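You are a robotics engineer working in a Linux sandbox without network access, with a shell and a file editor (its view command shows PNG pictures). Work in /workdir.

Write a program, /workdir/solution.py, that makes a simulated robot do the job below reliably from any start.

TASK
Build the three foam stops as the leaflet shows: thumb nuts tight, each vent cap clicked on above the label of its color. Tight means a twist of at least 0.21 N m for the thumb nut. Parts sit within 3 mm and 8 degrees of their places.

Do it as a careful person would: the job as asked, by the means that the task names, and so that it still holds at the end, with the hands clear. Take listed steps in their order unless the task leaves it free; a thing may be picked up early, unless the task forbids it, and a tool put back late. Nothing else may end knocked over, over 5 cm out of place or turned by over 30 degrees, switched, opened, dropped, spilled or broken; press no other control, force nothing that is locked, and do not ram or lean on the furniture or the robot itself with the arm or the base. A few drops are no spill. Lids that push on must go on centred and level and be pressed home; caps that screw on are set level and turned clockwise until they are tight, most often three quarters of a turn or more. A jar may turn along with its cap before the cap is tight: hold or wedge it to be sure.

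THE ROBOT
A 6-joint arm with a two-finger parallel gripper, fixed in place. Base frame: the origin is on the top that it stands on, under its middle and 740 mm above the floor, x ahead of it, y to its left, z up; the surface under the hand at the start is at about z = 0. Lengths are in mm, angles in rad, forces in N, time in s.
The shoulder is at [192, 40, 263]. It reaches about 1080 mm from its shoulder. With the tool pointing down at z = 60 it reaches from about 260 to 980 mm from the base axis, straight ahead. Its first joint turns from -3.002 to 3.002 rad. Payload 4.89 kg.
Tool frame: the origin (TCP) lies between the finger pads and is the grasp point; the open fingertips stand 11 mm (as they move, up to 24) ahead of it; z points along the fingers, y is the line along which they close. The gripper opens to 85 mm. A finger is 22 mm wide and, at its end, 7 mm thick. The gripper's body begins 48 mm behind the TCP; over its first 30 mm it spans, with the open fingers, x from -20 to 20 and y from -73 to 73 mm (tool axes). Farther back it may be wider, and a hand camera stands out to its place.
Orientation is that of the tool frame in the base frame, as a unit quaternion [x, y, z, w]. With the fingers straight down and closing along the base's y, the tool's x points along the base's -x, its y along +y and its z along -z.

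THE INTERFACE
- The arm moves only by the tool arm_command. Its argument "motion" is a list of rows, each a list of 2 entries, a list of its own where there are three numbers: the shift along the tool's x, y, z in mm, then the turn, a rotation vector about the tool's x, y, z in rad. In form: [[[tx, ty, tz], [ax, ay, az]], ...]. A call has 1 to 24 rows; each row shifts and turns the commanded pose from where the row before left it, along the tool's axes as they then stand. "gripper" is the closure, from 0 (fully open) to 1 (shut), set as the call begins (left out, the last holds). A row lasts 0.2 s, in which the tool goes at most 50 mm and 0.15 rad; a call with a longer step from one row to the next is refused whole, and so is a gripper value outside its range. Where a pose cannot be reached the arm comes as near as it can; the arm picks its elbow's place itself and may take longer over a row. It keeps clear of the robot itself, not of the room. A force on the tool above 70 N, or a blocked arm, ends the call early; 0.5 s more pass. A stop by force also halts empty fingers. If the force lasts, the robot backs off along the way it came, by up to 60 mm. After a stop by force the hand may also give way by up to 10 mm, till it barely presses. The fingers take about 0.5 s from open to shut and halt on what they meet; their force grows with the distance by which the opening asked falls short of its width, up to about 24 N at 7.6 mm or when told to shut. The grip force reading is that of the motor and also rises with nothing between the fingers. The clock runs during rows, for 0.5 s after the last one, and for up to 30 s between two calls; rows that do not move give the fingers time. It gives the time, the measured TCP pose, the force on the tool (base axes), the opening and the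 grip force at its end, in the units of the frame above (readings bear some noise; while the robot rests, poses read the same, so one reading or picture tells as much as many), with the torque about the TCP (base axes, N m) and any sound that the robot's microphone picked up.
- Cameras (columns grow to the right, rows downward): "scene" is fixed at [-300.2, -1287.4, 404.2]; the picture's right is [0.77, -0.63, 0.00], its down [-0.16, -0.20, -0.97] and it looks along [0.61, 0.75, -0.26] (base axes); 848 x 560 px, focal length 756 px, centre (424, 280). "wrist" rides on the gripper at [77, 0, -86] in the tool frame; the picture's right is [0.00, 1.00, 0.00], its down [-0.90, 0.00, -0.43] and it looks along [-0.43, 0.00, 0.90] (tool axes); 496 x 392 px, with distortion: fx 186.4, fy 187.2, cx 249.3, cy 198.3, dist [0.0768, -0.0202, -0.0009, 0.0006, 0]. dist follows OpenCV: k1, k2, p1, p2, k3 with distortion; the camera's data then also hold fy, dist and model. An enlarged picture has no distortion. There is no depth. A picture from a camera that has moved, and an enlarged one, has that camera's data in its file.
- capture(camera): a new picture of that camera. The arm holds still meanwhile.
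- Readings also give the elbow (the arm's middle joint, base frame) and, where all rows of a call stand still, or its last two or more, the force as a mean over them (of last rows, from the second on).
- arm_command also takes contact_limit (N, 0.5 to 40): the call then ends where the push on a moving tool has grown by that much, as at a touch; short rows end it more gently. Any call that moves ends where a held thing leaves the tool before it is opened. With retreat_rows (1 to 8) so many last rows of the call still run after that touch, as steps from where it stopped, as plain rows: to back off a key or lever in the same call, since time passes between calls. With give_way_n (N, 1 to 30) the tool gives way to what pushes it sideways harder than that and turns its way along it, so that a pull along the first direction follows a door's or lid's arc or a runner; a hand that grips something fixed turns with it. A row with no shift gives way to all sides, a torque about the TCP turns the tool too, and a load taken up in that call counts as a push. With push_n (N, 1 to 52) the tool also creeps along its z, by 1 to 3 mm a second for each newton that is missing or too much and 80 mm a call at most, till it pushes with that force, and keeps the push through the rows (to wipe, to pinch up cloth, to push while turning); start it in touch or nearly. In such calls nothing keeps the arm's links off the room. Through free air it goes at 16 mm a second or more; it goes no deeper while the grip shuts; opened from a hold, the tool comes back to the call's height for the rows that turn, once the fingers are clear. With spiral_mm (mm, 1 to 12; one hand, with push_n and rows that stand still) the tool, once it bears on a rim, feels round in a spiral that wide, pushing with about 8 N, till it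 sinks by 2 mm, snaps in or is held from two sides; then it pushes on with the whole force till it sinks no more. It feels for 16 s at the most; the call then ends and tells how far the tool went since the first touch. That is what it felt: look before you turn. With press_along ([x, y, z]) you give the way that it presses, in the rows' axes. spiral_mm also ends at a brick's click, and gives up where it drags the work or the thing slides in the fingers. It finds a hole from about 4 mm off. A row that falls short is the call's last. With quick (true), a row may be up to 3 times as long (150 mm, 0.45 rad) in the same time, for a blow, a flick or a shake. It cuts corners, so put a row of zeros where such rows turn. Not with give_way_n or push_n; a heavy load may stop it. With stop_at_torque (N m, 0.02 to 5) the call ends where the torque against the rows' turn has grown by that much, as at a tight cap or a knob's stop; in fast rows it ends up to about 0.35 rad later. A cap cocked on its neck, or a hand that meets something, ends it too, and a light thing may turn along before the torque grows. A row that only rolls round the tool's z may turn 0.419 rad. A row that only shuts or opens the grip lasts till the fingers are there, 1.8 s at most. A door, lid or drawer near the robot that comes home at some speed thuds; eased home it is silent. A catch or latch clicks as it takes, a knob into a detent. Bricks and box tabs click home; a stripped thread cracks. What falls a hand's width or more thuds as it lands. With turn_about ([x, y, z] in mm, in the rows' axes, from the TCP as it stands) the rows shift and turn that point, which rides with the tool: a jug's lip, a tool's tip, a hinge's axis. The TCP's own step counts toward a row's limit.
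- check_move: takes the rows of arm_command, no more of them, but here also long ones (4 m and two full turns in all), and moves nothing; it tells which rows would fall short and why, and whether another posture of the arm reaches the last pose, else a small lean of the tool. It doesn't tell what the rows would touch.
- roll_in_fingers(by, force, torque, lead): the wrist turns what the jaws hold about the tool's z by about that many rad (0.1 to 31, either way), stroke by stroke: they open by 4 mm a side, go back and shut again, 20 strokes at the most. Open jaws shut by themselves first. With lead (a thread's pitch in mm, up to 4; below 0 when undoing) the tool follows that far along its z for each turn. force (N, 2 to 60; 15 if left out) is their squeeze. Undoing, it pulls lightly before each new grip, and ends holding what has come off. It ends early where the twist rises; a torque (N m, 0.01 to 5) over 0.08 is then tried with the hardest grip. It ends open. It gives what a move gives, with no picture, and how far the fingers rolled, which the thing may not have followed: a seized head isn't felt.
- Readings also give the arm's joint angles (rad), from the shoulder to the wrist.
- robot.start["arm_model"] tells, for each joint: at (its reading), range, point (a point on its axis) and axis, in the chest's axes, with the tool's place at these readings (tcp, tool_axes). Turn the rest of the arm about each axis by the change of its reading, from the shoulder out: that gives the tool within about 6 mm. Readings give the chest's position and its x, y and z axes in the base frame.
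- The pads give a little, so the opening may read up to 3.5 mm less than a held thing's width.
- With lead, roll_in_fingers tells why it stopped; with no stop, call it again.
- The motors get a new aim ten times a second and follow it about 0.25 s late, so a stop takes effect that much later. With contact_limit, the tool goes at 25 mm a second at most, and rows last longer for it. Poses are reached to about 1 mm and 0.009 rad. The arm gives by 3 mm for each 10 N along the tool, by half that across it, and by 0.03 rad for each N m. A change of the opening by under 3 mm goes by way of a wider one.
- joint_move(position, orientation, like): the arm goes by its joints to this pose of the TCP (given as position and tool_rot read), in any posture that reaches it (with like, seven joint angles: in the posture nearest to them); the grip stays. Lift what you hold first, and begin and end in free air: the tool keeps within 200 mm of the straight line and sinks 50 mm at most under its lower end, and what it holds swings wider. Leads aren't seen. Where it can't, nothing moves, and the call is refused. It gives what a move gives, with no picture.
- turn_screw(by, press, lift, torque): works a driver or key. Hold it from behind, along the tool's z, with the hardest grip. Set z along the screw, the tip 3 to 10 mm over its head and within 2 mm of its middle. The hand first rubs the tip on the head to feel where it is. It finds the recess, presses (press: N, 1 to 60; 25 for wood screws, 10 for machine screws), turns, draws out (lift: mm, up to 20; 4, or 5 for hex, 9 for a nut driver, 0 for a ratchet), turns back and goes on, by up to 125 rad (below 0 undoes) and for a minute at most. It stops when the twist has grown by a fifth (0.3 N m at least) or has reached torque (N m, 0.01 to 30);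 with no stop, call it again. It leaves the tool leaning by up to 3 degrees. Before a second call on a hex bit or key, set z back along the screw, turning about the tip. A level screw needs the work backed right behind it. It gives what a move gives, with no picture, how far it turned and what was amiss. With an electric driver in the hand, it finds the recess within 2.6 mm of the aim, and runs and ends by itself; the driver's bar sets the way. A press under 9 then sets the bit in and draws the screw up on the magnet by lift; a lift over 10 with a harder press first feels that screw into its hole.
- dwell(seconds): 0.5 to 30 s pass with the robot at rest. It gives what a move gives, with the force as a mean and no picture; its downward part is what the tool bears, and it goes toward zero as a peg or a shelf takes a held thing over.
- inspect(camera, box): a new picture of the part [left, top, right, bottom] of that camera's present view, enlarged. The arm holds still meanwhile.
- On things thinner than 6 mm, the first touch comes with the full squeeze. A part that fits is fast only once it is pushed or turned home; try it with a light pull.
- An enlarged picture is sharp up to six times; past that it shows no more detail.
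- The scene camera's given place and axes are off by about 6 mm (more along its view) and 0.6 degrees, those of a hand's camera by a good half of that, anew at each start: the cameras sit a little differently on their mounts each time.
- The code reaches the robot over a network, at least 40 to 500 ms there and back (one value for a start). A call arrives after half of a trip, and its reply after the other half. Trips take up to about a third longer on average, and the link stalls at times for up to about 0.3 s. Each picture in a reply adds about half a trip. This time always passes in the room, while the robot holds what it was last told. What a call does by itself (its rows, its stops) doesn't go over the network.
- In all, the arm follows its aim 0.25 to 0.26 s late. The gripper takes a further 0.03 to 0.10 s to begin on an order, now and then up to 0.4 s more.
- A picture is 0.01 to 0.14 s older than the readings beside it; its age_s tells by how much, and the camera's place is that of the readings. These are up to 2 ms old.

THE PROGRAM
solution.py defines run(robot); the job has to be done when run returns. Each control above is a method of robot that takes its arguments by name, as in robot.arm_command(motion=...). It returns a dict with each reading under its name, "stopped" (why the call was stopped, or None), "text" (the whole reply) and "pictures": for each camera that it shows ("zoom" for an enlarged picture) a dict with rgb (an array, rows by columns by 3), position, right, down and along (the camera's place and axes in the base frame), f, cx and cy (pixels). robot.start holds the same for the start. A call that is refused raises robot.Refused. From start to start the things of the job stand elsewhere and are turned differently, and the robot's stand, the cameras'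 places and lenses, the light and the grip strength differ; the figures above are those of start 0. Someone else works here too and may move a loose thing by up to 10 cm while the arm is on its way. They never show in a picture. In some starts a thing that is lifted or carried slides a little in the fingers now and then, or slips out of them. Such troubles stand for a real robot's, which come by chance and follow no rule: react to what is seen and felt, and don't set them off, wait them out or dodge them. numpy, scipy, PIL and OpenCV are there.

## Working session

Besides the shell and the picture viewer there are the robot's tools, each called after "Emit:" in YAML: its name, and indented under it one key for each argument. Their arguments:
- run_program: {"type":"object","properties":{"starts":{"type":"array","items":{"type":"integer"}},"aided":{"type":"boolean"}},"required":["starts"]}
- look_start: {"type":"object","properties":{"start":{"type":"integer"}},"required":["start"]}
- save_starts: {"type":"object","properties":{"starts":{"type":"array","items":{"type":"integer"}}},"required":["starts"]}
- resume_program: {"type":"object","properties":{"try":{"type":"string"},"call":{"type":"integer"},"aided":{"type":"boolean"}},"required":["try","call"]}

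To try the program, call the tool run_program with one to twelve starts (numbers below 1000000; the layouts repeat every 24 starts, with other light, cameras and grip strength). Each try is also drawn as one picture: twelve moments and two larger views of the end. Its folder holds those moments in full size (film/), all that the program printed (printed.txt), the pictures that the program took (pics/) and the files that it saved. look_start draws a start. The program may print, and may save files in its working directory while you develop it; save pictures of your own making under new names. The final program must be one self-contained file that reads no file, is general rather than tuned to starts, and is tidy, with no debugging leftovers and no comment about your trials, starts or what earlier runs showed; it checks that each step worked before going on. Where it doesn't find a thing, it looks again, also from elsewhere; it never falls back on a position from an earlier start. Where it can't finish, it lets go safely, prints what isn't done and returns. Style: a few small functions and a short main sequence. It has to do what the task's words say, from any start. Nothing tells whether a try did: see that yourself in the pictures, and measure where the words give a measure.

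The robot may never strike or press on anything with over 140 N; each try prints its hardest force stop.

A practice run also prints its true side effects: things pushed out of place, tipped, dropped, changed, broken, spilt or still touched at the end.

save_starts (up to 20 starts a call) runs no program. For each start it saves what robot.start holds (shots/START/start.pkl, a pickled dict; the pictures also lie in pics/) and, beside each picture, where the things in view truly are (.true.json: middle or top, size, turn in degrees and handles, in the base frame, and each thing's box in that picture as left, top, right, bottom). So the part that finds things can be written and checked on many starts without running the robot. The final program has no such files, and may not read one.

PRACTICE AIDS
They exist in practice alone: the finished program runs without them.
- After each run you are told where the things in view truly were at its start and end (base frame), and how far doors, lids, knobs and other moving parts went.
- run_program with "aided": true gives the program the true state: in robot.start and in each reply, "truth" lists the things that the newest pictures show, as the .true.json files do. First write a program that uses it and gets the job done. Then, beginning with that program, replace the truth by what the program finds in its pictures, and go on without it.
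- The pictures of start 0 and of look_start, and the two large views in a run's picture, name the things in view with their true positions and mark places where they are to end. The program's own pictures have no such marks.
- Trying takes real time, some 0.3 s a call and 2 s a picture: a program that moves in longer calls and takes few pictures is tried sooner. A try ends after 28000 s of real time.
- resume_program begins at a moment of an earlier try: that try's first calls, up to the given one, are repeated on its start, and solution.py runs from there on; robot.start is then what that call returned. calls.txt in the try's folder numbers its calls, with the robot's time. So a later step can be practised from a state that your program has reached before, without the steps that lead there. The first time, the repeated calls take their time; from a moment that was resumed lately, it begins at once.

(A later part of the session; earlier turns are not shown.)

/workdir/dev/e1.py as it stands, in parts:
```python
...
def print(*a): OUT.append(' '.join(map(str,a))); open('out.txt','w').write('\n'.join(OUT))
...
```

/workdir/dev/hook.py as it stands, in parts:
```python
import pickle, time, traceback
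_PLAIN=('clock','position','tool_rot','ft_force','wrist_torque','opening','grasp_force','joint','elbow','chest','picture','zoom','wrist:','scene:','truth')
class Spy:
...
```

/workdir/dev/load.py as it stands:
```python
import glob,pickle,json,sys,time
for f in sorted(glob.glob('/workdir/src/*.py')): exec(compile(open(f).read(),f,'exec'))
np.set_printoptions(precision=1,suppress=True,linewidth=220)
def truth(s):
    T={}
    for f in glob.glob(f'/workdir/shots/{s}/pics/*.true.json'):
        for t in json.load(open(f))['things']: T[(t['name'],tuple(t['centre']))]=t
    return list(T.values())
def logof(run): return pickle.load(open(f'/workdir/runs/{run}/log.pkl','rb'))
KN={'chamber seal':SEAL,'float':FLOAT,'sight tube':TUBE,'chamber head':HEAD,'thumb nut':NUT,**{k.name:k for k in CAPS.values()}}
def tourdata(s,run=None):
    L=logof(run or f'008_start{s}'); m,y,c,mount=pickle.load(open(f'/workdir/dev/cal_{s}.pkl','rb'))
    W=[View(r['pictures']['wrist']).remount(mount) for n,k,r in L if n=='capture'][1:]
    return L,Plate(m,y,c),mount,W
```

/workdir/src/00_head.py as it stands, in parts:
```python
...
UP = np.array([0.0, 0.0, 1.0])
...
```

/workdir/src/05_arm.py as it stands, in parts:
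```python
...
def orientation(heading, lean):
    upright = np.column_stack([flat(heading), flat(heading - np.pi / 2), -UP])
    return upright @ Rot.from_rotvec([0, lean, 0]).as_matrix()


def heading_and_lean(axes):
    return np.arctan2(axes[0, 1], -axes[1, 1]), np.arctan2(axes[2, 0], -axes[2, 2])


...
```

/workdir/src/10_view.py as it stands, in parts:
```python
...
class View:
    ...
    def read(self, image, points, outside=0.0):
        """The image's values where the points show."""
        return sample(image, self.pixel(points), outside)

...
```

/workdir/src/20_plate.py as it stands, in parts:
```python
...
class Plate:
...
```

```bash
cd /workdir; grep -v 'joints allow' runs/009_start7/out.txt | cut -c1-190 | head -130
```

```text
[28 44s] plate [649.7 208.2   4.3] -0.01 [ 2.   2.2 11.4 -5.3  1.3 -2.3 -0.2  0.6  0.3] 0.84
[28 44s] survey 8 views 18 of 18
[28 44s] == seal 0 [786.9 454.9  15. ] cost 0.58 [135.  29.] [-112.   29.]
[31 69s]    fit [ 0.6 -0.7  0. ] 1.00 true-est [ 0.5 -0.1  0.5] tilt 0
[37 75s]    ! arm_command mean force: [-0.25, -0.03, 0.14] [0.3 0.3 1.1]
[37 75s]    held [ 0.9 -0.   0.5] opening 50.50
[42 87s]    lower short 0.50 off [1.2 1.8] [1.3 0.4 1.6]
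[45 90s]    ! arm_command stopped in row 1: the force on the tool changed by as much as was asked; the commanded pose now lies on the row's line, as far along as the tool got [ 0.2 -0.1  1.1
[45 90s]    lower short 6.50 off [0.3 0.2] [ 0.2 -0.1  1.1]
[46 91s]    ! arm_command mean force: [-0.14, 0.06, 0.23] [-0.7  0.6 -0.3]
[48 92s]    put true-est [ 0.3 -0.3  0.5] tilt 0
[48 92s] == seal 1 [855.4 438.3  15. ] cost 0.96 [-45.  29.] [-112.   29.]
[50 96s]    fit [0.  0.3 0. ] 1.00 true-est [ 0.6 -0.6  0.5] tilt 0
[56 102s]    ! arm_command mean force: [0.01, -0.24, 0.18] [ 0.6 -0.1 -0.2]
[56 102s]    held [ 0.6 -0.   0.2] opening 49.90
[62 114s]    lower short -1.40 off [ 2.4 -0.6] [-0.7 -0.4 -0.9]
[64 116s]    ! arm_command stopped in row 1: the force on the tool changed by as much as was asked; the commanded pose now lies on the row's line, as far along as the tool got [-1.4 -0.7  1.
[64 116s]    lower short 7.10 off [ 0.1 -0.3] [-1.4 -0.7  1.4]
[65 117s]    ! arm_command mean force: [-0.11, 0.03, 0.33] [-0.3 -0.1 -0.2]
[67 118s]    put true-est [ 1.3 -0.2  0.5] tilt 0
[67 118s] == seal 2 [923.8 422.5  15. ] cost 1.48 [-30.  29.] [-172.   29.]
[69 122s]    fit [ 0.  -0.1  0. ] 1.00 true-est [ 0.2 -0.4  0.5] tilt 0
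[75 129s]    ! arm_command mean force: [0.08, 0.04, 0.28] [-0.8 -0.3  0.4]
[75 129s]    held [ 0.8 -0.  -0.9] opening 50.90
[82 145s]    lower short 1.20 off [-1.  -3.3] [ 0.6 -0.1  0.8]
[86 149s]    ! arm_command stopped in row 1: the force on the tool changed by as much as was asked; the commanded pose now lies on the row's line, as far along as the tool got [0.8 0.6 1.4]
[86 149s]    lower short 8.50 off [0.3 0.4] [0.8 0.6 1.4]
[87 150s]    ! arm_command mean force: [-0.07, -0.09, 0.22] [-0.6  0.2  0.5]
[89 151s]    put true-est [ 0.3 -0.2  0.5] tilt 0
[89 151s] == float 0 [382.  396.3  -0. ] cost 0.25 [-143.   29.] [-112.   29.]
[91 156s]    fit [-0.1 -0.6  0. ] 1.00 true-est [0.  0.3 0. ] tilt 0
[96 162s]    ! arm_command mean force: [-0.23, 0.34, 0.45] [0.  0.2 0.4]
[96 162s]    held [ 0.1 -0.   0.4] opening 28.00
[102 172s]    lower short -0.40 off [-0.4 -1.2] [ 1.2  1.2 -0.3]
[103 173s]    lower short 2.10 off [0.3 0.1] [-2.9 -1.7  7.3]
[104 175s]    ! arm_command mean force: [-0.28, 0.33, 0.35] [ 0.5  0.3 -0.1]
[106 175s]    put true-est [ 0.3 -0.3  0. ] tilt 0
[106 175s] == float 1 [592.2  83.2  -0. ] cost 0.27 [172.  29.] [-112.   29.]
[108 180s]    fit [-0.3 -0.4  0. ] 1.00 true-est [0.2 0.2 0. ] tilt 0
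[114 186s]    ! arm_command mean force: [-0.03, 0.1, 0.13] [-0.2  0.2  0.4]
[114 186s]    SETBACK pick the fingers missed the float
[115 187s]    ! arm_command mean force: [0.3, -0.2, 0.09] [-0.5  1.  -0.3]
[133 222s] survey 8 views 14 of 14
[133 222s] == float 1 [651.2  68.2  -0. ] cost 0.26 [172.  29.] [-112.   29.]
[136 246s]    fit [ 0.2 -0.6  0. ] 1.00 true-est [0.7 0.4 0. ] tilt 0
[140 251s]    ! arm_command mean force: [-0.16, 0.01, 0.1] [-0.2  0.3 -0.3]
[140 251s]    held [ 0.1 -0.  -0.6] opening 27.10
[145 262s]    lower short 0.60 off [ 1.2 -0.4] [-3.6  1.   0.4]
[146 263s]    lower short 2.00 off [0.5 0.1] [-4.8 -1.1  6.5]
[147 265s]    ! arm_command mean force: [-0.01, 0.0, 0.13] [ 0.5  0.1 -0.3]
[149 265s]    put true-est [ 1.3 -0.2  0. ] tilt 0
[149 265s] == float 2 [695.3 431.7  -0. ] cost 0.08 [-172.   29.] [-172.   29.]
[151 269s]    fit [ 0.3 -0.3  0. ] 1.00 true-est [0.4 0.6 0. ] tilt 0
[157 276s]    ! arm_command mean force: [-0.17, -0.03, 0.06] [-0.7 -0.5 -0.5]
[157 276s]    held [-0.3 -0.  -0.4] opening 27.70
[163 287s]    lower short -0.60 off [ 0.6 -1. ] [-0.6  0.4 -0.3]
[164 287s]    lower short 1.90 off [ 0.4 -0.4] [-0.9  0.   3.4]
[165 288s]    ! arm_command mean force: [-0.35, 0.08, 0.87] [0.4 0.  0.3]
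[167 289s]    put true-est [ 1.3 -1.2  0. ] tilt 0
[167 289s] == sight tube 0 [362.8 213.9  -0. ] cost 0.01 [-165.    0.] [-165.    0.]
[169 294s]    fit [1.1 1.  0. ] 1.00 true-est [0.1 0.2 0. ] tilt 0
[173 300s]    ! arm_command mean force: [-0.06, 0.15, 0.02] [-0.8 -1.1  0.4]
[173 300s]    held [ 0.6 -0.  -0.1] opening 45.70
[179 310s]    lower short -2.50 off [-2.1 -0.9] [-0.6 -0.6 -1. ]
[183 313s]    lower short 2.20 off [ 0.1 -0.3] [-0.4  1.9  3.9]
[184 315s]    ! arm_command mean force: [0.21, -0.07, 0.3] [0.4 1.3 0.2]
[186 316s]    put true-est [0.3 0.7 0. ] tilt 0
[186 316s] == sight tube 1 [321.  477.7  -0. ] cost 0.03 [-135.    0.] [-165.    0.]
[188 319s]    fit [-1.  1.  0.] 1.00 true-est [-0.   0.4  0. ] tilt 0
[192 324s]    ! arm_command mean force: [0.07, 0.1, 0.2] [-0.1 -0.8  1.3]
[192 324s]    held [ 0.3 -0.   0.3] opening 46.40
[198 336s]    lower short 0.10 off [-1.3 -1.3] [ 0.5 -0.3 -0.7]
[200 338s]    lower short 2.10 off [-0.1 -1.2] [0.2 2.1 2.5]
[201 339s]    ! arm_command mean force: [0.06, 0.37, 0.95] [-1.  -0.9  0.1]
[203 340s]    put true-est [ 0.3 -1.2  0. ] tilt 0
[203 340s] == sight tube 2 [577.4 370.7  -0. ] cost 0.02 [-158.    0.] [-172.    0.]
[205 342s]    fit [-1. -0.  0.] 1.00 true-est [0.6 0.4 0. ] tilt 0
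[209 348s]    ! arm_command mean force: [0.16, 0.0, 0.33] [-0.7  0.4 -0.5]
[209 348s]    held [-0.1 -0.   0.4] opening 46.40
[213 357s]    lower short -3.10 off [1.8 1.3] [-0.7  0.2  0. ]
[216 359s]    lower short 1.90 off [-1.   0.1] [ 0.8 -0.6  2.8]
[217 360s]    ! arm_command mean force: [0.18, -0.28, 0.45] [0.3 0.9 0.7]
[219 361s]    put true-est [-0.7 -0.2  0. ] tilt 0
[219 361s] == head 0 [876.2  56.8  -0. ] cost 0.02 [172.   0.] [-165.    0.]
[221 364s]    fit [-0.2 -2.1  0. ] 1.00 true-est [-0.   0.4  0. ] tilt 0
[227 371s]    ! arm_command mean force: [-0.31, -0.1, 0.43] [-0.8 -0.3  0.4]
[227 371s]    held [ 0.3 -0.  -0.4] opening 49.40
[232 380s]    lower short -1.70 off [-0.7 -0.2] [-0.1 -0.4 -0.8]
[233 380s]    lower short 2.00 off [0.4 0.4] [ 0.2 -1.3  4.6]
[234 382s]    ! arm_command mean force: [0.02, -0.12, 0.06] [ 0.2 -0.2  0.4]
[236 382s]    put true-est [0.3 0.7 0. ] tilt 0
[236 382s] == head 1 [877.7 156.9  -0. ] cost 0.03 [180.   0.] [-165.    0.]
[238 387s]    fit [ 0.7 -0.   0. ] 1.00 true-est [0.6 1.1 0. ] tilt 0
[244 393s]    ! arm_command mean force: [-0.3, 0.15, 0.56] [ 0.6 -0.1  0.2]
[244 393s]    held [ 0.6 -0.   1.1] opening 49.10
[248 400s]    lower short -2.30 off [-0.9 -1.1] [2.1 3.1 0.3]
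[249 401s]    lower short 2.00 off [-0.2 -0.9] [-0.3  1.7  4.7]
[250 402s]    ! arm_command mean force: [-0.14, 0.12, 0.1] [ 0.2 -0.5  0. ]
[252 403s]    put true-est [ 0.3 -1.2  0. ] tilt 0
[252 403s] == head 2 [976.7 254.3  -0. ] cost 3.74 [60. 17.] [-172.   17.]
[255 410s]    fit [1.1 1.7 0. ] 1.00 true-est [ 0.2 -0.   0. ] tilt 0
[261 417s]    ! arm_command mean force: [0.17, 0.28, 1.7] [0.2 0.  2.7]
[261 417s]    held [-0.9 -0.  -0.1] opening 50.60
[268 430s]    lower short -1.20 off [-0.4  0.2] [ 1.  -0.6 -0.6]
[269 431s]    lower short 1.80 off [-0.1  0. ] [-1.2 -0.2  5. ]
[270 433s]    ! arm_command mean force: [-0.06, 0.1, 0.13] [-0.3 -0.2  0. ]
[272 433s]    put true-est [-0.7 -0.2  0. ] tilt 0
[272 433s] == thumb nut 0 [740.   98.9  -0. ] cost 0.03 [180.   0.] [-165.    0.]
[274 437s]    fit [ 0.2 -1.4  0. ] 1.00 -
[280 443s]    ! arm_command mean force: [0.1, -0.22, 0.29] [ 0.4 -0.3 -0.4]
[280 443s]    held [-1.2 -0.   0.4] opening 29.30
[283 448s]    lower short -2.00 off [-0.6 -0.3] [ 2.4 -0.7 -0.1]
[284 449s]    lower short 2.40 off [-0.3 -0.2] [ 5.9 -2.4  4. ]
[285 451s]    ! arm_command mean force: [0.13, -0.13, -0.2] [ 0.4  0.1 -0.4]
[287 451s]    put -
[292 518s]    ! roll_in_fingers mean force: [-0.07, 0.08, -0.1]|fingers rolled: 18.326|strokes: 7 [-0.1 -1.5  0.4]
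[293 588s]    ! roll_in_fingers mean force: [0.15, 0.01, -0.11]|fingers rolled: 18.85|strokes: 7 [ 0.3  0.3 -0.1]
[294 642s]    ! roll_in_fingers mean force: [-0.11, 0.04, 0.07]|fingers rolled: 6.318|strokes: 7|stopped: the twist at the wrist rose to the torque asked for [ 0.6  0.2 -0.3]
[294 642s]    tightened, foot z 160.70
[294 642s] == thumb nut 1 [867.5 262.6  -0. ] cost 0.14 [-150.    0.] [-165.    0.]
[296 646s]    fit [ 1.3 -1.3  0. ] 1.00 true-est [1.2 0.7 0.8] tilt 0
[302 652s]    ! arm_command mean force: [0.22, -0.34, -0.02] [ 0.1 -0.5 -0.3]
[302 652s]    held [-0.5 -0.   0.1] opening 28.00
[306 658s]    lower short 0.70 off [ 0.3 -0.2] [-7.8 -1.9  2.1]
[307 658s]    lower short 1.80 off [-0.4 -0.1] [-9.7 -2.3  5.9]
[308 660s]    ! arm_command mean force: [-0.05, 0.17, 0.3] [-0.1 -0.8  0.7]
[310 661s]    put true-est [ 0.3 -0.2  0.2] tilt 0
[310 661s] == thumb nut 2 [1077.2  265.6   -0. ] cost 8.02 [30. 40.] [165.  40.]
[313 670s]    fit [1.9 0.4 0. ] 1.00 true-est [-0.1 -0.   0.8] tilt 0
[319 677s]    ! arm_command mean force: [0.16, -0.09, -0.04] [0.  0.1 0.5]
```

```bash
cd /workdir; for s in 0 1 2 6 9; do echo "--- $s"; grep -n -e SETBACK -e survey -e plate -e '!' -e Trace -e Error runs/009_start$s/out.txt | grep -v -e 'stopped: contact' -e 'as at a touch' | cut -c1-230 | sed 's/^[0-9]*://' | grep -v -e 'heard: snap' -e 'contact limit' -e 'touch' | head -32; done
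```

```text
--- 0
[26 43s] plate [ 158.4 -499.4    3.7] 269.97 [-1.3 -2.1  3.3  1.2  3.7  0.3 -1.  -0.6  0.5] 0.77
[26 43s] survey 7 views 17 of 18
[35 73s]    ! arm_command mean force: [-0.01, -0.09, -0.14] [ 0.2 -0.3 -0.3]
[45 88s]    ! arm_command stopped in row 1: the force on the tool changed by as much as was asked; the commanded pose now lies on the row's line, as far along as the tool got [0.5 1.3 0.3]
[46 90s]    ! arm_command mean force: [0.11, 0.09, 0.14] [-0.1  0.5  0.7]
[56 102s]    ! arm_command mean force: [-0.35, -0.01, -0.1] [-0.5 -0.1 -0.3]
[64 116s]    ! arm_command stopped in row 1: the force on the tool changed by as much as was asked; the commanded pose now lies on the row's line, as far along as the tool got [-2.8 -2.2  0.9]
[65 117s]    ! arm_command mean force: [-0.63, -0.33, 0.2] [ 0.  -0.1 -0.5]
[75 129s]    ! arm_command mean force: [0.08, -0.07, 0.05] [ 0.2 -0.5 -0.3]
[85 146s]    ! arm_command stopped in row 1: the force on the tool changed by as much as was asked; the commanded pose now lies on the row's line, as far along as the tool got [-1.   0.2  2.3]
[86 146s]    ! arm_command mean force: [-0.35, -0.22, 0.63] [0.8 0.3 1.1]
[96 159s]    ! arm_command mean force: [-0.18, 0.0, 0.33] [-0.8  0.2 -0.3]
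[104 173s]    ! arm_command mean force: [-0.08, -0.05, 0.24] [ 0.2 -0.6 -0.9]
[114 184s]    ! arm_command mean force: [-0.05, 0.1, 0.47] [0.  1.1 1. ]
[122 199s]    ! arm_command mean force: [-0.16, -0.01, 0.26] [ 0.1 -0.1 -0.5]
[131 209s]    ! arm_command mean force: [-0.41, -0.2, 0.28] [0.4 0.1 0.8]
[137 221s]    ! arm_command mean force: [-0.02, -0.03, 0.11] [-0.3  0.5 -0.1]
[147 233s]    ! arm_command mean force: [-0.02, 0.14, 0.43] [-0.3  0.4  0.3]
[157 247s]    ! arm_command stopped in row 1: the force on the tool changed by as much as was asked; the commanded pose now lies on the row's line, as far along as the tool got [-0.2  0.2  0.3]
[158 248s]    ! arm_command mean force: [-0.22, 0.22, 0.01] [0.3 0.2 0. ]
[166 257s]    ! arm_command mean force: [-0.2, -0.19, 0.27] [-0.4 -0.6 -0.2]
[176 271s]    ! arm_command stopped in row 1: the force on the tool changed by as much as was asked; the commanded pose now lies on the row's line, as far along as the tool got [-0.4  0.5  0.8]
[177 272s]    ! arm_command mean force: [-0.21, 0.01, 0.24] [0.1 0.  0.4]
[180 274s]    ! arm_command mean force: [-0.17, -0.03, 0.05] [-0.3 -0.1  0.1]
[196 306s] survey 7 views 9 of 10
[197 317s]    ! arm_command mean force: [-0.1, 0.14, -0.08] [-0.1 -0.6  0.3]
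[199 323s]    ! arm_command mean force: [0.13, 0.14, 0.04] [-0.1 -1.2 -0.5]
[214 351s] survey 7 views 10 of 10
[222 374s]    ! arm_command mean force: [-0.01, -0.18, 0.09] [0.  0.1 1. ]
[230 389s]    ! arm_command stopped in row 1: the force on the tool changed by as much as was asked; the commanded pose now lies on the row's line, as far along as the tool got [ 0.  -0.3  0. ]
[231 390s]    ! arm_command mean force: [0.15, 0.03, 0.09] [-0.4 -0.5 -0.5]
[239 399s]    ! arm_command mean force: [-0.12, -0.14, 0.08] [0.6 0.3 0.3]
--- 1
[25 46s] plate [ 157.1 -499.2    3.9] 269.99 [-0.6  1.4 -1.8 -2.5 -6.8  5.3  0.5  0.5  0.7] 0.81
[25 46s] survey 7 views 18 of 18
[34 77s]    ! arm_command mean force: [-0.03, -0.05, 0.01] [-0.3 -0.9  0.3]
[44 96s]    ! arm_command stopped in row 1: the force on the tool changed by as much as was asked; the commanded pose now lies on the row's line, as far along as the tool got [ 0.1 -0.2 -0.3]
[45 97s]    ! arm_command mean force: [-0.14, 0.01, 0.12] [-0.5 -0.6 -0.2]
[55 112s]    ! arm_command mean force: [0.09, 0.02, 0.0] [-0.5  0.6  0.3]
[63 126s]    ! arm_command stopped in row 1: the force on the tool changed by as much as was asked; the commanded pose now lies on the row's line, as far along as the tool got [ 0.2 -1.4  1.5]
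[64 128s]    ! arm_command mean force: [-0.29, -0.32, 0.07] [0.5 0.3 0.2]
[73 147s]    ! arm_command mean force: [-0.19, 0.15, 0.11] [ 1.  -0.1  0.2]
[74 152s]    ! arm_command heard: thud|stopped in row 21: the held thing left the tool; the commanded pose is now the measured one [ 0.7 -0.9 -0.1]
[74 152s]    SETBACK put the seal slipped out of the fingers
[75 153s]    ! arm_command mean force: [0.08, -0.32, -0.03] [ 0.3  0.3 -0.2]
[91 188s] survey 7 views 16 of 16
[94 211s]    SETBACK pick the seal is not where it was
[95 213s]    ! arm_command mean force: [0.03, -0.03, 0.02] [ 1.  -0.5  0. ]
[111 247s] survey 7 views 15 of 16
[112 264s]    ! arm_command mean force: [-0.29, 0.05, 0.17] [-0.3  0.3  0.7]
[114 270s]    ! arm_command mean force: [-0.01, 0.01, 0.15] [-0.9 -0.2  0.3]
[129 300s] survey 7 views 15 of 16
[136 331s]    ! arm_command mean force: [0.11, -0.34, 0.34] [-0.6 -0.2 -0.4]
[141 344s]    ! arm_command stopped in row 1: the force on the tool changed by as much as was asked; the commanded pose now lies on the row's line, as far along as the tool got [-0.4  0.6 -0.6]
[142 345s]    ! arm_command mean force: [0.0, -0.02, -0.09] [-0.6  0.5  0.4]
[150 356s]    ! arm_command mean force: [0.22, -0.08, 0.0] [0.  0.  0.1]
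[155 368s]    ! arm_command mean force: [0.15, -0.37, 0.21] [-0.2 -0.5  0.5]
[165 381s]    ! arm_command mean force: [0.09, 0.2, -0.04] [-1.2  0.5  0.3]
[171 393s]    ! arm_command mean force: [0.06, 0.59, 0.11] [ 0.2 -1.3 -0.4]
[180 406s]    ! arm_command mean force: [-0.01, 0.32, 2.99] [ 1.2 -0.4 -0.1]
[190 422s]    ! arm_command stopped in row 1: the force on the tool changed by as much as was asked; the commanded pose now lies on the row's line, as far along as the tool got [ 0.5 -0.3  0.2]
[191 423s]    ! arm_command mean force: [0.2, -0.04, -0.34] [-0.2  0.4  0. ]
[201 436s]    ! arm_command mean force: [-0.08, 0.43, 2.15] [-0.6  0.4  0. ]
[211 453s]    ! arm_command mean force: [-0.05, 0.26, 0.1] [-0.5 -0.4 -0.8]
[218 464s]    ! arm_command mean force: [-0.56, 0.34, 2.28] [-1.6  0.6  2.2]
--- 2
[28 45s] plate [ 536.1 -241.7    4.3] 315.00 [ 1.8  0.7 -5.2  5.2  1.5  6.  -0.6 -0.6  0.3] 0.86
[28 45s] survey 8 views 18 of 18
[35 75s]    ! arm_command mean force: [-0.1, 0.07, 0.0] [-0.6  0.2  0.6]
[41 88s]    ! arm_command stopped in row 1: the force on the tool changed by as much as was asked; the commanded pose now lies on the row's line, as far along as the tool got [ 0.2 -0.8  0.5]
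[42 89s]    ! arm_command mean force: [0.02, -0.22, -0.01] [ 0.3 -0.5  0.1]
[49 99s]    ! arm_command mean force: [-0.08, 0.1, -0.1] [ 0.6  0.1 -0.6]
[56 112s]    ! arm_command stopped in row 1: the force on the tool changed by as much as was asked; the commanded pose now lies on the row's line, as far along as the tool got [-0.4 -1.6  0.7]
[57 113s]    ! arm_command mean force: [0.23, -0.17, 0.1] [ 0.  -0.5  0.3]
[64 123s]    ! arm_command mean force: [0.1, -0.2, 0.14] [0.  0.1 0.7]
[72 138s]    ! arm_command stopped in row 1: the force on the tool changed by as much as was asked; the commanded pose now lies on the row's line, as far along as the tool got [-1.3  0.   0. ]
[73 139s]    ! arm_command mean force: [0.02, 0.0, 0.32] [0.4 0.2 0.2]
[80 149s]    ! arm_command mean force: [0.0, 0.05, 0.56] [-0.6  0.7 -0.3]
[85 160s]    ! arm_command mean force: [-0.08, 0.07, 0.25] [-0.8  0.2 -0.5]
[92 170s]    ! arm_command mean force: [-0.01, 0.15, 0.55] [-0.3  0.5  0.3]
[98 183s]    ! arm_command mean force: [0.0, 0.03, 0.17] [1.  0.2 0.4]
[105 193s]    ! arm_command mean force: [0.2, -0.24, 0.52] [0.2 0.1 0.1]
[111 206s]    ! arm_command mean force: [-0.01, 0.14, -0.14] [0.6 0.3 0.1]
[118 217s]    ! arm_command mean force: [0.14, -0.11, 0.56] [0.  1.2 4.1]
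[127 232s]    ! arm_command mean force: [0.3, 0.03, 0.04] [-0.3  0.7  1.2]
[135 242s]    ! arm_command mean force: [0.03, -0.04, 0.14] [-0.2  0.3 -0.7]
[145 258s]    ! arm_command mean force: [0.06, -0.05, 0.18] [0.3 0.1 0.4]
[154 268s]    ! arm_command mean force: [-0.07, -0.09, 0.4] [-0.6  1.   0. ]
[162 281s]    ! arm_command stopped in row 1: the force on the tool changed by as much as was asked; the commanded pose now lies on the row's line, as far along as the tool got [-0.2  0.2  0.3]
[163 282s]    ! arm_command mean force: [-0.4, 0.03, -0.06] [0.  0.  0.3]
[173 293s]    ! arm_command mean force: [0.2, 0.21, 0.19] [ 0.5 -0.9  0.1]
[179 302s]    ! arm_command mean force: [0.17, 0.13, 0.26] [-0.3 -0.2 -0.6]
[186 310s]    ! arm_command mean force: [-0.21, -0.11, 0.28] [ 0.7 -0.1  0.6]
[192 320s]    ! arm_command mean force: [-0.16, 0.17, 0.18] [0.1 0.1 0. ]
[203 335s]    ! arm_command mean force: [0.18, 0.02, 0.55] [ 0.1 -0.2  0.5]
[211 348s]    ! arm_command mean force: [0.16, 0.03, 0.0] [-0.1  0.5  0.1]
[216 356s]    SETBACK pick the thumb nut is not where it was
[217 357s]    ! arm_command mean force: [-0.03, 0.45, -0.09] [ 0.2 -0.7  0.8]
--- 6
[29 51s] plate [ 394.  -100.5    4.5] 315.00 [-1.7  0.1 -1.7  0.7 -0.1  0.8  0.6 -0.5  0.4] 0.84
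[29 51s] survey 8 views 17 of 18
[38 83s]    ! arm_command mean force: [0.11, -0.19, 0.17] [-0.5 -0.5  0.5]
[47 99s]    ! arm_command stopped in row 1: the force on the tool changed by as much as was asked; the commanded pose now lies on the row's line, as far along as the tool got [ 0.  -0.2  1.9]
[48 100s]    ! arm_command mean force: [0.07, 0.39, 0.14] [-0.3  0.2 -0.7]
[58 114s]    ! arm_command mean force: [0.0, -0.09, 0.19] [0.2 0.3 0. ]
[66 129s]    ! arm_command stopped in row 1: the force on the tool changed by as much as was asked; the commanded pose now lies on the row's line, as far along as the tool got [-0.1  0.3  1. ]
[67 130s]    ! arm_command mean force: [-0.08, -0.1, -0.24] [ 0.4 -0.7 -0.8]
[77 143s]    ! arm_command mean force: [-0.06, -0.18, -0.05] [ 0.4  0.3 -0.5]
[84 156s]    ! arm_command stopped in row 1: the force on the tool changed by as much as was asked; the commanded pose now lies on the row's line, as far along as the tool got [-0.1  1.2  0.8]
[85 157s]    ! arm_command mean force: [0.11, 0.53, 0.2] [-0.3  0.3 -0.4]
[93 168s]    ! arm_command mean force: [0.05, 0.2, 0.53] [-0.1  1.   0.5]
[100 181s]    ! arm_command stopped in row 1: the force on the tool changed by as much as was asked; the commanded pose now lies on the row's line, as far along as the tool got [-1.   0.5  1.2]
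[101 182s]    ! arm_command mean force: [-0.02, 0.09, 0.0] [-0.8  0.6 -0.2]
[111 194s]    ! arm_command mean force: [0.21, -0.16, 0.21] [-0.8  0.   0.6]
[117 206s]    ! arm_command mean force: [0.05, 0.0, 0.38] [0.1 0.2 0.5]
[127 220s]    ! arm_command mean force: [-0.07, -0.04, 0.24] [ 0.1  0.3 -0.1]
[132 231s]    ! arm_command mean force: [0.36, 0.07, 0.32] [-0.1 -0.6  0.2]
[135 239s]    ! arm_command out of reach, approached as far as the arm can: row 23 (row 23: the arm would meet the robot's body; short by 8.0 mm and 0.0 rad) [-0.1  0.   0.9]
[135 239s]    SETBACK pick the hand did not get over the sight tube
[136 240s]    ! arm_command mean force: [0.15, -0.04, -0.11] [0.9 0.7 0.1]
[155 280s] survey 8 views 11 of 12
[156 300s]    ! arm_command out of reach, approached as far as the arm can: row 24 (row 24: the arm would meet the robot's body; short by 5.0 mm and 0.0 rad) [-0.1  0.7  0.4]
[156 300s]    SETBACK pick the hand did not get over the sight tube
[157 302s]    ! arm_command mean force: [-0.06, -0.1, 0.07] [0.4 0.9 0.2]
[159 308s]    ! arm_command mean force: [0.22, -0.07, -0.42] [ 0.4  0.7 -0.6]
[176 341s] survey 8 views 12 of 12
[177 359s]    ! arm_command out of reach, approached as far as the arm can: row 19 (row 19: the arm would meet the robot's body; short by 4.0 mm and 0.052 rad) [-0.7  0.6 -0.3]
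[177 359s]    SETBACK pick the hand did not get over the sight tube
[178 360s]    ! arm_command mean force: [0.06, -0.02, -0.02] [-0.8 -0.2 -0.5]
[195 398s]    ! arm_command out of reach, approached as far as the arm can: row 12 (row 12: the arm would meet the robot's body; short by 5.0 mm and 0.07 rad) [-0.2 -0.2  0. ]
[195 398s] survey 7 views 11 of 12
--- 9
[27 51s]    ! arm_command out of reach, approached as far as the arm can: row 5 (row 5: the arm would meet the robot's body; short by 14.0 mm and 0.122 rad) [0.6 1.  0. ]
[27 51s] plate [ 208.3 -349.5    4.1] 270.03 [-3.1 -0.1  3.2 -1.3  3.6 -5.9  0.  -1.2  0.4] 0.82
[27 51s] survey 7 views 17 of 18
[37 82s]    ! arm_command mean force: [-0.57, 0.63, 2.48] [-1.1  0.9  3.1]
[43 95s]    ! arm_command stopped in row 1: the force on the tool changed by as much as was asked; the commanded pose now lies on the row's line, as far along as the tool got [-1.2 -0.7  0.7]
[44 96s]    ! arm_command mean force: [-0.45, -0.09, 0.25] [-0.1  0.3  0.1]
[54 110s]    ! arm_command mean force: [0.07, -0.05, -0.02] [ 0.3 -1.3  0.3]
[60 123s]    ! arm_command stopped in row 1: the force on the tool changed by as much as was asked; the commanded pose now lies on the row's line, as far along as the tool got [ 0.  -1.3  1.1]
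[61 124s]    ! arm_command mean force: [-0.07, 0.13, 0.14] [ 0.5  0.2 -0.4]
[71 138s]    ! arm_command mean force: [-0.02, 0.04, 0.29] [-0.1 -0.8  0.8]
[80 157s]    ! arm_command stopped in row 1: the force on the tool changed by as much as was asked; the commanded pose now lies on the row's line, as far along as the tool got [-0.5 -0.4  1.9]
[81 158s]    ! arm_command mean force: [-0.09, -0.27, 0.31] [0.1 0.2 0.2]
[91 171s]    ! arm_command mean force: [-0.2, 0.2, -0.02] [0.  0.1 0.1]
[96 181s]    ! arm_command stopped in row 1: the force on the tool changed by as much as was asked; the commanded pose now lies on the row's line, as far along as the tool got [-0.6 -0.3  0.6]
[97 182s]    ! arm_command mean force: [-0.08, -0.02, 0.0] [-0.2  0.1  0.2]
[107 194s]    ! arm_command mean force: [-0.05, 0.19, 0.57] [0.  0.3 0.6]
[115 207s]    ! arm_command mean force: [-0.11, -0.38, 0.26] [ 0.3 -0.4  0.5]
[125 220s]    ! arm_command mean force: [0.36, 0.35, -0.34] [ 0.3 -0.2  0.2]
[134 236s]    ! arm_command mean force: [-0.24, -0.25, 0.25] [1.8 0.1 0.3]
[137 241s]    ! arm_command out of reach, approached as far as the arm can: row 13 (row 13: the arm would meet the robot's body; short by 4.0 mm and 0.0 rad) [ 0.4 -0.4 -0.3]
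[137 241s]    SETBACK pick the hand did not get over the sight tube
[138 242s]    ! arm_command mean force: [0.04, -0.09, -0.09] [0.4 0.9 0. ]
[156 282s]    ! arm_command out of reach, approached as far as the arm can: row 4 (row 4: the arm would meet the robot's body; short by 9.0 mm and 0.07 rad) [-0.4  0.3 -0.1]
[156 282s] survey 7 views 11 of 12
[160 300s]    ! arm_command out of reach, approached as far as the arm can: row 1 (row 1: the arm would meet the robot's body; short by 13.0 mm and 0.0 rad) [0.3 0.3 0.5]
[161 301s]    ! arm_command out of reach, approached as far as the arm can: row 1 (row 1: the arm would meet the robot's body; short by 47.0 mm and 0.0 rad) [-0.1  0.6 -0.6]
[161 301s]    SETBACK pick the fingers met something by the sight tube
[162 302s]    ! arm_command mean force: [0.07, 0.1, -0.19] [0.  0.9 0.1]
[163 303s]    ! arm_command out of reach, approached as far as the arm can: row 1 (row 1: the arm would meet the robot's body; short by 31.0 mm and 0.0 rad) [0.1 0.5 0.2]
[164 304s]    ! arm_command out of reach, approached as far as the arm can: row 1 (row 1: the arm would meet the robot's body; short by 47.0 mm and 0.0 rad) [0.4 0.5 0.1]
[165 305s]    ! arm_command out of reach, approached as far as the arm can: row 1 (row 1: the arm would meet the robot's body; short by 47.0 mm and 0.0 rad) [ 0.3 -1.  -0.5]
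[166 306s]    ! arm_command out of reach, approached as far as the arm can: row 1 (row 1: the arm would meet the robot's body; short by 47.0 mm and 0.0 rad) [-0.2 -0.2 -0.3]
```

```bash
cd /workdir; sed -i "s/^_PLAIN=(/_PLAIN=('mean force',/" dev/hook.py; cat > dev/dig.sh <<'E'
#!/bin/bash
# digest of a run's trace
grep -e SETBACK -e survey -e '!' -e Trace -e Error -e NOTE /workdir/runs/$1/out.txt | grep -v -e 'arm_command mean force: [^|]*$' -e 'changed by as much' -e 'heard: snap' -e 'roll_in_fingers' -e 'joints allow' | sed 's/out of reach, approached as far as the arm can: row [0-9]* //; s/mean force: [^|]*|//; s/; the commanded pose.*//; s/arm_command //; s/  */ /g' | cut -c1-150
E
chmod +x dev/dig.sh; for s in 0 1 2; do echo "-- $s"; dev/dig.sh 009_start$s; done; grep -B1 -h 'SETBACK.*not where' runs/009_start[012]/out.txt | cut -c1-150; tail -12 runs/009_start1/out.txt; grep -h -e push -e snap runs/009_start[27]/out.txt | cut -c1-150|head -12
```

```text
-- 0
[26 43s] survey 7 views 17 of 18
[196 306s] survey 7 views 9 of 10
[214 351s] survey 7 views 10 of 10
[255 420s] SETBACK pick the fingers missed the head
[272 454s] survey 7 views 8 of 8
[311 511s] SETBACK pick the thumb nut is not where it was
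[329 548s] survey 7 views 6 of 6
[332 560s] SETBACK pick the thumb nut is not where it was
[350 600s] survey 7 views 6 of 6
[389 806s] ! the tool went since the first touch: [-0.7, 0.9, -19.9]|stopped in row 4: it sank and bears again, or is held from two sides
-- 1
[25 46s] survey 7 views 18 of 18
[74 152s] ! heard: thud|stopped in row 21: the held thing left the tool
[74 152s] SETBACK put the seal slipped out of the fingers
[91 188s] survey 7 views 16 of 16
[94 211s] SETBACK pick the seal is not where it was
[111 247s] survey 7 views 15 of 16
[129 300s] survey 7 views 15 of 16
[237 496s] ! heard: thud|stopped in row 8: the held thing left the tool
[237 496s] SETBACK put the head slipped out of the fingers
[254 533s] survey 7 views 9 of 10
[257 547s] SETBACK pick the head is not where it was
[275 586s] survey 7 views 8 of 10
[325 678s] survey 7 views 6 of 8
[343 725s] survey 7 views 6 of 8
[361 772s] survey 7 views 6 of 8
[418 1024s] ! the tool went since the first touch: [2.2, 0.9, -24.3]|stopped in row 4: it sank and bears again, or is held from two sides
[469 1090s] ! (row 3: the arm would meet the robot's body; short by 5.0 mm and 0.0 rad) [-0.4 0.4 0.1]
[469 1090s] SETBACK put the red vent cap slipped out of the fingers
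[470 1092s] ! heard: thud [-0.2 0. 0.2]
[471 1093s] ! (row 1: the arm would meet the robot's body; short by 44.0 mm and 0.0 rad) [ 0. 0.3 -0.2]
[472 1094s] ! (row 1: the arm would meet the robot's body; short by 43.0 mm and 0.0 rad) [ 0.5 -0.8 -0.1]
[473 1095s] ! (row 1: the arm would meet the robot's body; short by 36.0 mm and 0.0 rad) [0. 0.2 0.3]
[474 1096s] ! (row 1: the arm would meet the robot's body; short by 41.0 mm and 0.0 rad) [-0.2 -0.8 -0.5]
[475 1097s] ! (row 1: the arm would meet the robot's body; short by 41.0 mm and 0.0 rad) [0.3 0.1 0.8]
[476 1098s] ! (row 1: the arm would meet the robot's body; short by 39.0 mm and 0.0 rad) [-0.3 -0.1 -0.1]
[477 1099s] ! (row 2: the arm would meet the robot's body; short by 9.0 mm and 0.0 rad) [ 0.9 -0.7 -0.2]
[477 1099s] Traceback (most recent call last):
Traceback (most recent call last):
 File "solution.py", line 541, in survey
AttributeError: 'int' object has no attribute 'shape'
-- 2
[28 45s] survey 8 views 18 of 18
[216 356s] SETBACK pick the thumb nut is not where it was
[236 398s] survey 8 views 6 of 6
[259 690s] ! stops so far: 1, the hardest at 70 N [-0.2 -0.6 -0.1]
[260 690s] ! stops so far: 1, the hardest at 70 N [ 0.1 -0.1 0.3]
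[262 691s] ! stops so far: 1, the hardest at 70 N [-0.6 0.2 -0.3]
[263 693s] ! stops so far: 1, the hardest at 70 N [-0.1 -0.5 -0.2]
[264 694s] ! stops so far: 1, the hardest at 70 N [-0.1 0. 0.2]
[265 694s] ! stops so far: 1, the hardest at 70 N [ 0.1 -0.5 -1. ]
[266 696s] ! stops so far: 1, the hardest at 70 N [0.1 0.5 0.8]
[267 699s] ! stops so far: 1, the hardest at 70 N [ 0.6 0.4 -0.7]
[268 700s] ! stops so far: 1, the hardest at 70 N [-0.1 0. -0.2]
[269 700s] ! stops so far: 1, the hardest at 70 N [-1. -0.3 -0.4]
[271 702s] ! stops so far: 1, the hardest at 70 N [-0.1 -1. -0.9]
[272 703s] ! stops so far: 1, the hardest at 70 N [-0.7 0.5 6.3]
[273 704s] ! stops so far: 1, the hardest at 70 N [-0.2 -0.6 -0.1]
[274 705s] ! stops so far: 1, the hardest at 70 N [ 0. 0.1 -0.9]
[276 712s] ! stops so far: 1, the hardest at 70 N [0.4 0.2 0.1]
[277 713s] ! stops so far: 1, the hardest at 70 N [-0.3 -0.1 -0.5]
[279 714s] ! stops so far: 1, the hardest at 70 N [-0.3 -1. 0. ]
[280 716s] ! stops so far: 1, the hardest at 70 N [ 0.1 0.5 -0.7]
[281 717s] ! stops so far: 1, the hardest at 70 N [-1. -0.9 -0.2]
[282 718s] ! stops so far: 1, the hardest at 70 N [ 0.5 -0.1 -0.2]
[283 719s] ! stops so far: 1, the hardest at 70 N [ 1.2 -0.1 1.4]
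[284 724s] ! stops so far: 1, the hardest at 70 N [-0.5 0. -0.6]
[285 728s] ! stops so far: 1, the hardest at 70 N [-0.7 -0.5 -0.2]
[286 729s] ! stops so far: 1, the hardest at 70 N [-1.1 0.2 -1.4]
[288 730s] ! stops so far: 1, the hardest at 70 N [ 0.2 -0.5 -0.5]
[289 731s] ! stops so far: 1, the hardest at 70 N [-0.7 0.1 5.9]
[290 733s] ! stops so far: 1, the hardest at 70 N [ 0.6 0.1 -0.3]
[291 734s] ! stops so far: 1, the hardest at 70 N [-0.2 -0.5 -0.1]
[293 738s] ! stops so far: 1, the hardest at 70 N [-0.7 -0.4 -0.2]
[295 739s] ! stops so far: 1, the hardest at 70 N [-0.7 0.6 0.2]
[296 740s] ! stops so far: 1, the hardest at 70 N [ 0.1 -0.5 0.3]
[297 741s] ! stops so far: 1, the hardest at 70 N [ 0.3 -0.2 0.7]
[298 742s] ! stops so far: 1, the hardest at 70 N [-0.2 -0.1 -0.4]
[299 743s] ! stops so far: 1, the hardest at 70 N [ 0.4 -0.3 0.3]
[300 744s] ! stops so far: 1, the hardest at 70 N [ 0.1 -0.2 1. ]
[301 747s] ! stops so far: 1, the hardest at 70 N [0.7 0.1 0.4]
[302 748s] ! stops so far: 1, the hardest at 70 N [-0.9 -0.2 -0.7]
[304 749s] ! stops so far: 1, the hardest at 70 N [ 2.2 -0.2 0.4]
[306 751s] ! stops so far: 1, the hardest at 70 N [ 0.6 2.7 13.6]
[307 752s] ! stops so far: 1, the hardest at 70 N [-0.1 0.6 0. ]
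[308 753s] ! stops so far: 1, the hardest at 70 N [-0.3 0.4 -1. ]
[310 756s] ! stops so far: 1, the hardest at 70 N [ 0. -0.6 -0.6]
[312 757s] ! stops so far: 1, the hardest at 70 N [-0.3 -0.1 0.3]
[313 759s] ! stops so far: 1, the hardest at 70 N [ 0.1 -0.4 0.3]
[314 760s] ! stops so far: 1, the hardest at 70 N [-0.3 0.2 0.5]
[315 761s] ! stops so far: 1, the hardest at 70 N [ 0. -0.9 0. ]
[316 762s] ! stops so far: 1, the hardest at 70 N [-0.2 0.1 -0.4]
[317 763s] ! stops so far: 1, the hardest at 70 N [-0.3 0.1 0.1]
[318 766s] ! stops so far: 1, the hardest at 70 N [0.5 0. 0.3]
[319 766s] ! stops so far: 1, the hardest at 70 N [0.7 0.5 0.3]
[321 768s] ! stops so far: 1, the hardest at 70 N [ 0.6 -0.4 -0.6]
[322 768s] ! stops so far: 1, the hardest at 70 N [-0.3 0.7 6. ]
[324 772s] ! stops so far: 1, the hardest at 70 N [ 1. -0.4 -0.7]
[325 772s] ! stops so far: 1, the hardest at 70 N [0.3 0.3 0.1]
[327 776s] ! stops so far: 1, the hardest at 70 N [ 0.2 -0.8 -0.3]
[329 777s] ! stops so far: 1, the hardest at 70 N [ 0. -0.3 0.3]
[330 779s] ! stops so far: 1, the hardest at 70 N [ 0.6 -0.4 0. ]
[331 779s] ! stops so far: 1, the hardest at 70 N [ 0.8 0.1 -0.8]
[332 780s] ! stops so far: 1, the hardest at 70 N [-0.5 -0.3 1.2]
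[333 784s] ! stops so far: 1, the hardest at 70 N [-0.3 1.3 0.4]
[334 785s] ! stops so far: 1, the hardest at 70 N [-0.5 1. -0.1]
[336 786s] ! stops so far: 1, the hardest at 70 N [-0.3 -1.7 0. ]
[337 787s] ! stops so far: 1, the hardest at 70 N [-1.1 -0.7 6.6]
[339 790s] ! stops so far: 1, the hardest at 70 N [ 0. -1.4 1. ]
[340 790s] ! stops so far: 1, the hardest at 70 N [-0.7 0.4 0.2]
[342 792s] ! stops so far: 1, the hardest at 70 N [-0.5 -0.5 -0.5]
[311 511s]    fit [ 0.6 -0.1  0. ] 0.35 -
[311 511s]    SETBACK pick the thumb nut is not where it was
--
[332 560s]    fit [ 2.2 -2.1  0. ] 0.38 -
[332 560s]    SETBACK pick the thumb nut is not where it was
--
[94 211s]    fit [-6.1 -2.5  0. ] 0.42 true-est [  1.4  -0.9 -14.1] tilt 0
[94 211s]    SETBACK pick the seal is not where it was
--
[257 547s]    fit [-4.1  5.8  0. ] 0.50 true-est [ 5.2 -1.5  0.4] tilt 180
[257 547s]    SETBACK pick the head is not where it was
--
[216 356s]    fit [3.5 0.2 0. ] 0.50 -
[216 356s]    SETBACK pick the thumb nut is not where it was
         ~~~~^^^^^
  File "solution.py", line 737, in run
    bench.survey(list(tour(eyes, bench.plate, 0.15 * attempt)))
    ~~~~~~~~~~~~^^^^^^^^^^^^^^^^^^^^^^^^^^^^^^^^^^^^^^^^^^^^^^^
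  File "solution.py", line 772, in new
    try: r=old(*a,**k)
           ~~~^^^^^^^^
  File "solution.py", line 541, in survey
    table = cv2.fillConvexPoly(np.zeros(bare.shape, np.uint8), cv2.convexHull(np.argwhere(bare.T)), 1) > 0
                                        ^^^^^^^^^^
AttributeError: 'int' object has no attribute 'shape'

[305 750s]    ! arm_command heard: snap|stops so far: 1, the hardest at 70 N [ 2.  -0.2  4.8]
[306 751s]    push (15,) {} [ 501.1 -140.4  183.8]
[323 770s]    ! arm_command mean force: [-3.49, 0.26, 12.42]|heard: snap|stops so far: 1, the hardest at 70 N [-4.  -0.6 15.2]
[323 770s]    push (15,) {} [ 569.2 -208.5  184.1]
[338 788s]    ! arm_command mean force: [-3.11, 0.71, 13.18]|heard: snap|stops so far: 1, the hardest at 70 N [-3.8  1.3 15.9]
[338 788s]    push (15,) {} [ 639.2 -278.6  183.5]
[345 712s]    ! arm_command mean force: [0.04, -1.87, 5.35]|the tool went since the first touch: [0.1, -1.5, -9.5]|heard: snap|stopped in row 4: it sa
[345 712s]    push (10,) {'spiral_mm': 4} [554.7 255.7 184.5]
[348 715s]    push (15,) {} [554.5 255.8 184.3]
[364 733s]    ! arm_command heard: snap [1.8 1.2 3.7]
[365 734s]    push (15,) {} [650.3 254.9 183.8]
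[383 753s]    ! arm_command mean force: [3.05, -4.52, 12.54]|heard: snap [ 3.5 -3.7 13.6]
```

```bash
cd /workdir; sed -i "s/^_PLAIN=(/_PLAIN=('stops so far',/" dev/hook.py; sed -i "s/-e 'joints allow'/-e 'joints allow' -e '! arm_command \\\\(mean[^|]*|\\\\)\\\\?stops so far'/" dev/dig.sh
cat >> dev/load.py <<'E'
KINDS={k.name:k for k in KN.values()}
def notes(run): return pickle.load(open(f'/workdir/runs/{run}/notes.pkl','rb'))
def calof(run):
    c=[k for t,i,k in notes(run) if t=='cal'][-1]; return Plate(c['middle'],c['yaw'],c['colours']),c['mount']
def tname(k): return {'seal':'chamber seal','head':'chamber head'}.get(k.name,k.name)
E
cat > dev/t2.py <<'E'
exec(open('/workdir/dev/load.py').read())
for s in (0,1,2,6,7,9):
    run=f'009_start{s}'; L=logof(run); N=notes(run); out=[]
    for j,(t,i,k) in enumerate(N):
        if t=='pick' and j+1<len(N) and N[j+1][0]=='close' and N[j+1][1]-i<8:
            kind=KINDS[k['kind']]; c=N[j+1][2]; mid=c['tcp']+c['axes']@k['held']+kind.height/2*UP
            T=[x for x in L[N[j+1][1]][2]['truth'] if x['name']==tname(kind) and np.linalg.norm(x['centre']-mid)<40]
            if T:
                d=T[0]['centre']-mid
                if np.linalg.norm(d)>1.8 or T[0]['tilt']>1: out.append(f"{kind.name}@{N[j+1][1]} {d@orientation(heading_and_lean(c['axes'])[0],0)} t{T[0]['tilt']}")
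    print(s,'; '.join(out))
L=logof('009_start1')
for i in (73,74,236,237): r=L[i][2]; print(i,r['clock'],r['position'],r['opening'],r['grasp_force'],len(L[i][1]['motion']))
L=logof('009_start2')
for i in range(254,260): print(i,L[i][0],[l for l in L[i][2]['text'].splitlines() if not l.startswith(('chest','joint','elbow','tool_rot'))])
E
python dev/t2.py; grep -h '==' runs/009_start1/out.txt | sed -n '3,4p;11,15p'
```

```text
0 seal@40 [ 0.2 -0.5 -1.4] t6; seal@59 [-0.1 -0.4 -1.8] t3; seal@80 [-0.6 -0.4 -1.2] t4; float@119 [-1.7  0.1 -0.6] t0; head@303 [-1.8 -0.3 -0.5] t0; thumb nut@361 [-0.7 -0.4 -1.2] t3; green vent cap@439 [-1.3  0.  -1.5] t0
1 seal@39 [ 0.1 -0.1 -1.7] t3; seal@60 [-2.2 -0.3 -1.5] t2; float@152 [-1.9 -0.2 -0.3] t0; float@168 [-1.6  0.  -1.4] t0; thumb nut@374 [-0.8  0.5 -1.2] t4
2 seal@38 [ 0.1 -0.   0. ] t2; seal@51 [ 0.6 -0.3 -0.7] t2; seal@69 [0.6 0.2 0.3] t2
6 seal@80 [-0.3 -0.5  0. ] t3; thumb nut@417 [-1.1 -0.4 -0.1] t2
7 seal@41 [-0.1  0.1 -0.4] t2; seal@61 [ 0.5 -0.2 -1.5] t8; seal@81 [ 0.7  0.2 -0.7] t3
9 seal@57 [ 0.2 -0.1 -0.9] t4; seal@75 [ 0.6 -0.2 -1.2] t4; head@288 [-1.7  0.2 -0.8] t0; thumb nut@334 [-0.7 -0.5 -1.2] t2
73 146.9 [371.1, -882.8, 31.9] 50.4 42.9 1
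74 151.7 [352.7, -718.6, 213.5] 0.0 34.8 24
236 493.3 [412.8, -497.6, 29.1] 50.6 42.3 1
237 495.6 [382.3, -489.6, 224.7] 0.0 31.6 18
254 roll_in_fingers ['clock: 487.2', 'position: [500.2, -139.4, 166.9]', 'ft_force: [0.0, 0.2, -0.6]', 'mean force: [0.24, -0.19, -0.02]', 'wrist_torque: [0.0, 0.01, 0.0]', 'opening: 44.1', 'grasp_force: 0.0', 'fingers rolled: 18.326', 'strokes: 7']
255 roll_in_fingers ['clock: 554.3', 'position: [499.6, -139.2, 163.1]', 'ft_force: [-1.0, 0.3, 0.0]', 'mean force: [-0.1, 0.14, 0.45]', 'wrist_torque: [-0.01, -0.03, 0.01]', 'opening: 43.5', 'grasp_force: 0.2', 'fingers rolled: 18.85', 'strokes: 7']
256 roll_in_fingers ['clock: 620.7', 'position: [499.3, -139.2, 162.9]', 'ft_force: [0.4, 0.6, -0.7]', 'mean force: [-0.11, 0.0, -0.03]', 'wrist_torque: [0.06, 0.02, 0.01]', 'opening: 42.6', 'grasp_force: 0.1', 'fingers rolled: 6.266', 'strokes: 8']
257 roll_in_fingers ['clock: 672.5', 'position: [500.0, -138.9, 161.4]', 'ft_force: [0.0, 0.7, 1.1]', 'wrist_torque: [0.04, 0.12, -0.08]', 'opening: 28.5', 'grasp_force: 23.8', 'stops so far: 1, the hardest at 70 N', 'stopped: the force on the tool passed its limit at 70 N (the readings are from after the stop); the commanded pose is now the measured one', 'fingers rolled: 4.555', 'strokes: 7']
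258 roll_in_fingers ['clock: 683.8', 'position: [500.3, -138.6, 160.9]', 'ft_force: [-0.6, 0.1, -0.1]', 'mean force: [0.04, 0.01, 0.09]', 'wrist_torque: [0.02, -0.03, 0.0]', 'opening: 43.1', 'grasp_force: 0.1', 'stops so far: 1, the hardest at 70 N', 'fingers rolled: 0.035', 'strokes: 2', 'stopped: the twist at the wrist rose to the torque asked for']
259 arm_command ['clock: 689.6', 'position: [795.6, -428.6, 113.9]', 'ft_force: [-0.2, -0.6, -0.1]', 'wrist_torque: [-0.01, -0.04, 0.04]', 'opening: 44.6', 'grasp_force: 0.0', 'stops so far: 1, the hardest at 70 N']
[66 129s] == seal 2 [ 374.  -885.3   14.6] cost 0.85 [-45.  29.] [90. 29.]
[91 188s] == seal 2 [ 217.7 -747.6   14.6] cost 0.01 [90. 29.] [90. 29.]
[229 482s] == head 0 [ 412.6 -496.8   -0.4] cost 0.27 [158.   0.] [90.  0.]
[254 533s] == head 0 [ 426.9 -367.3   -0.4] cost 0.31 [172.   0.] [90.  0.]
[275 586s] == head 0 [  43.6 -647.7   -0.4] cost 0.02 [75.  0.] [90.  0.]
[291 620s] == head 1 [ 318.4 -606.9   -0.4] cost 0.03 [105.   0.] [90.  0.]
[361 772s] == thumb nut 0 [ 266.1 -431.8   -0.4] cost 16.34 [172.  46.] [90. 46.]
```

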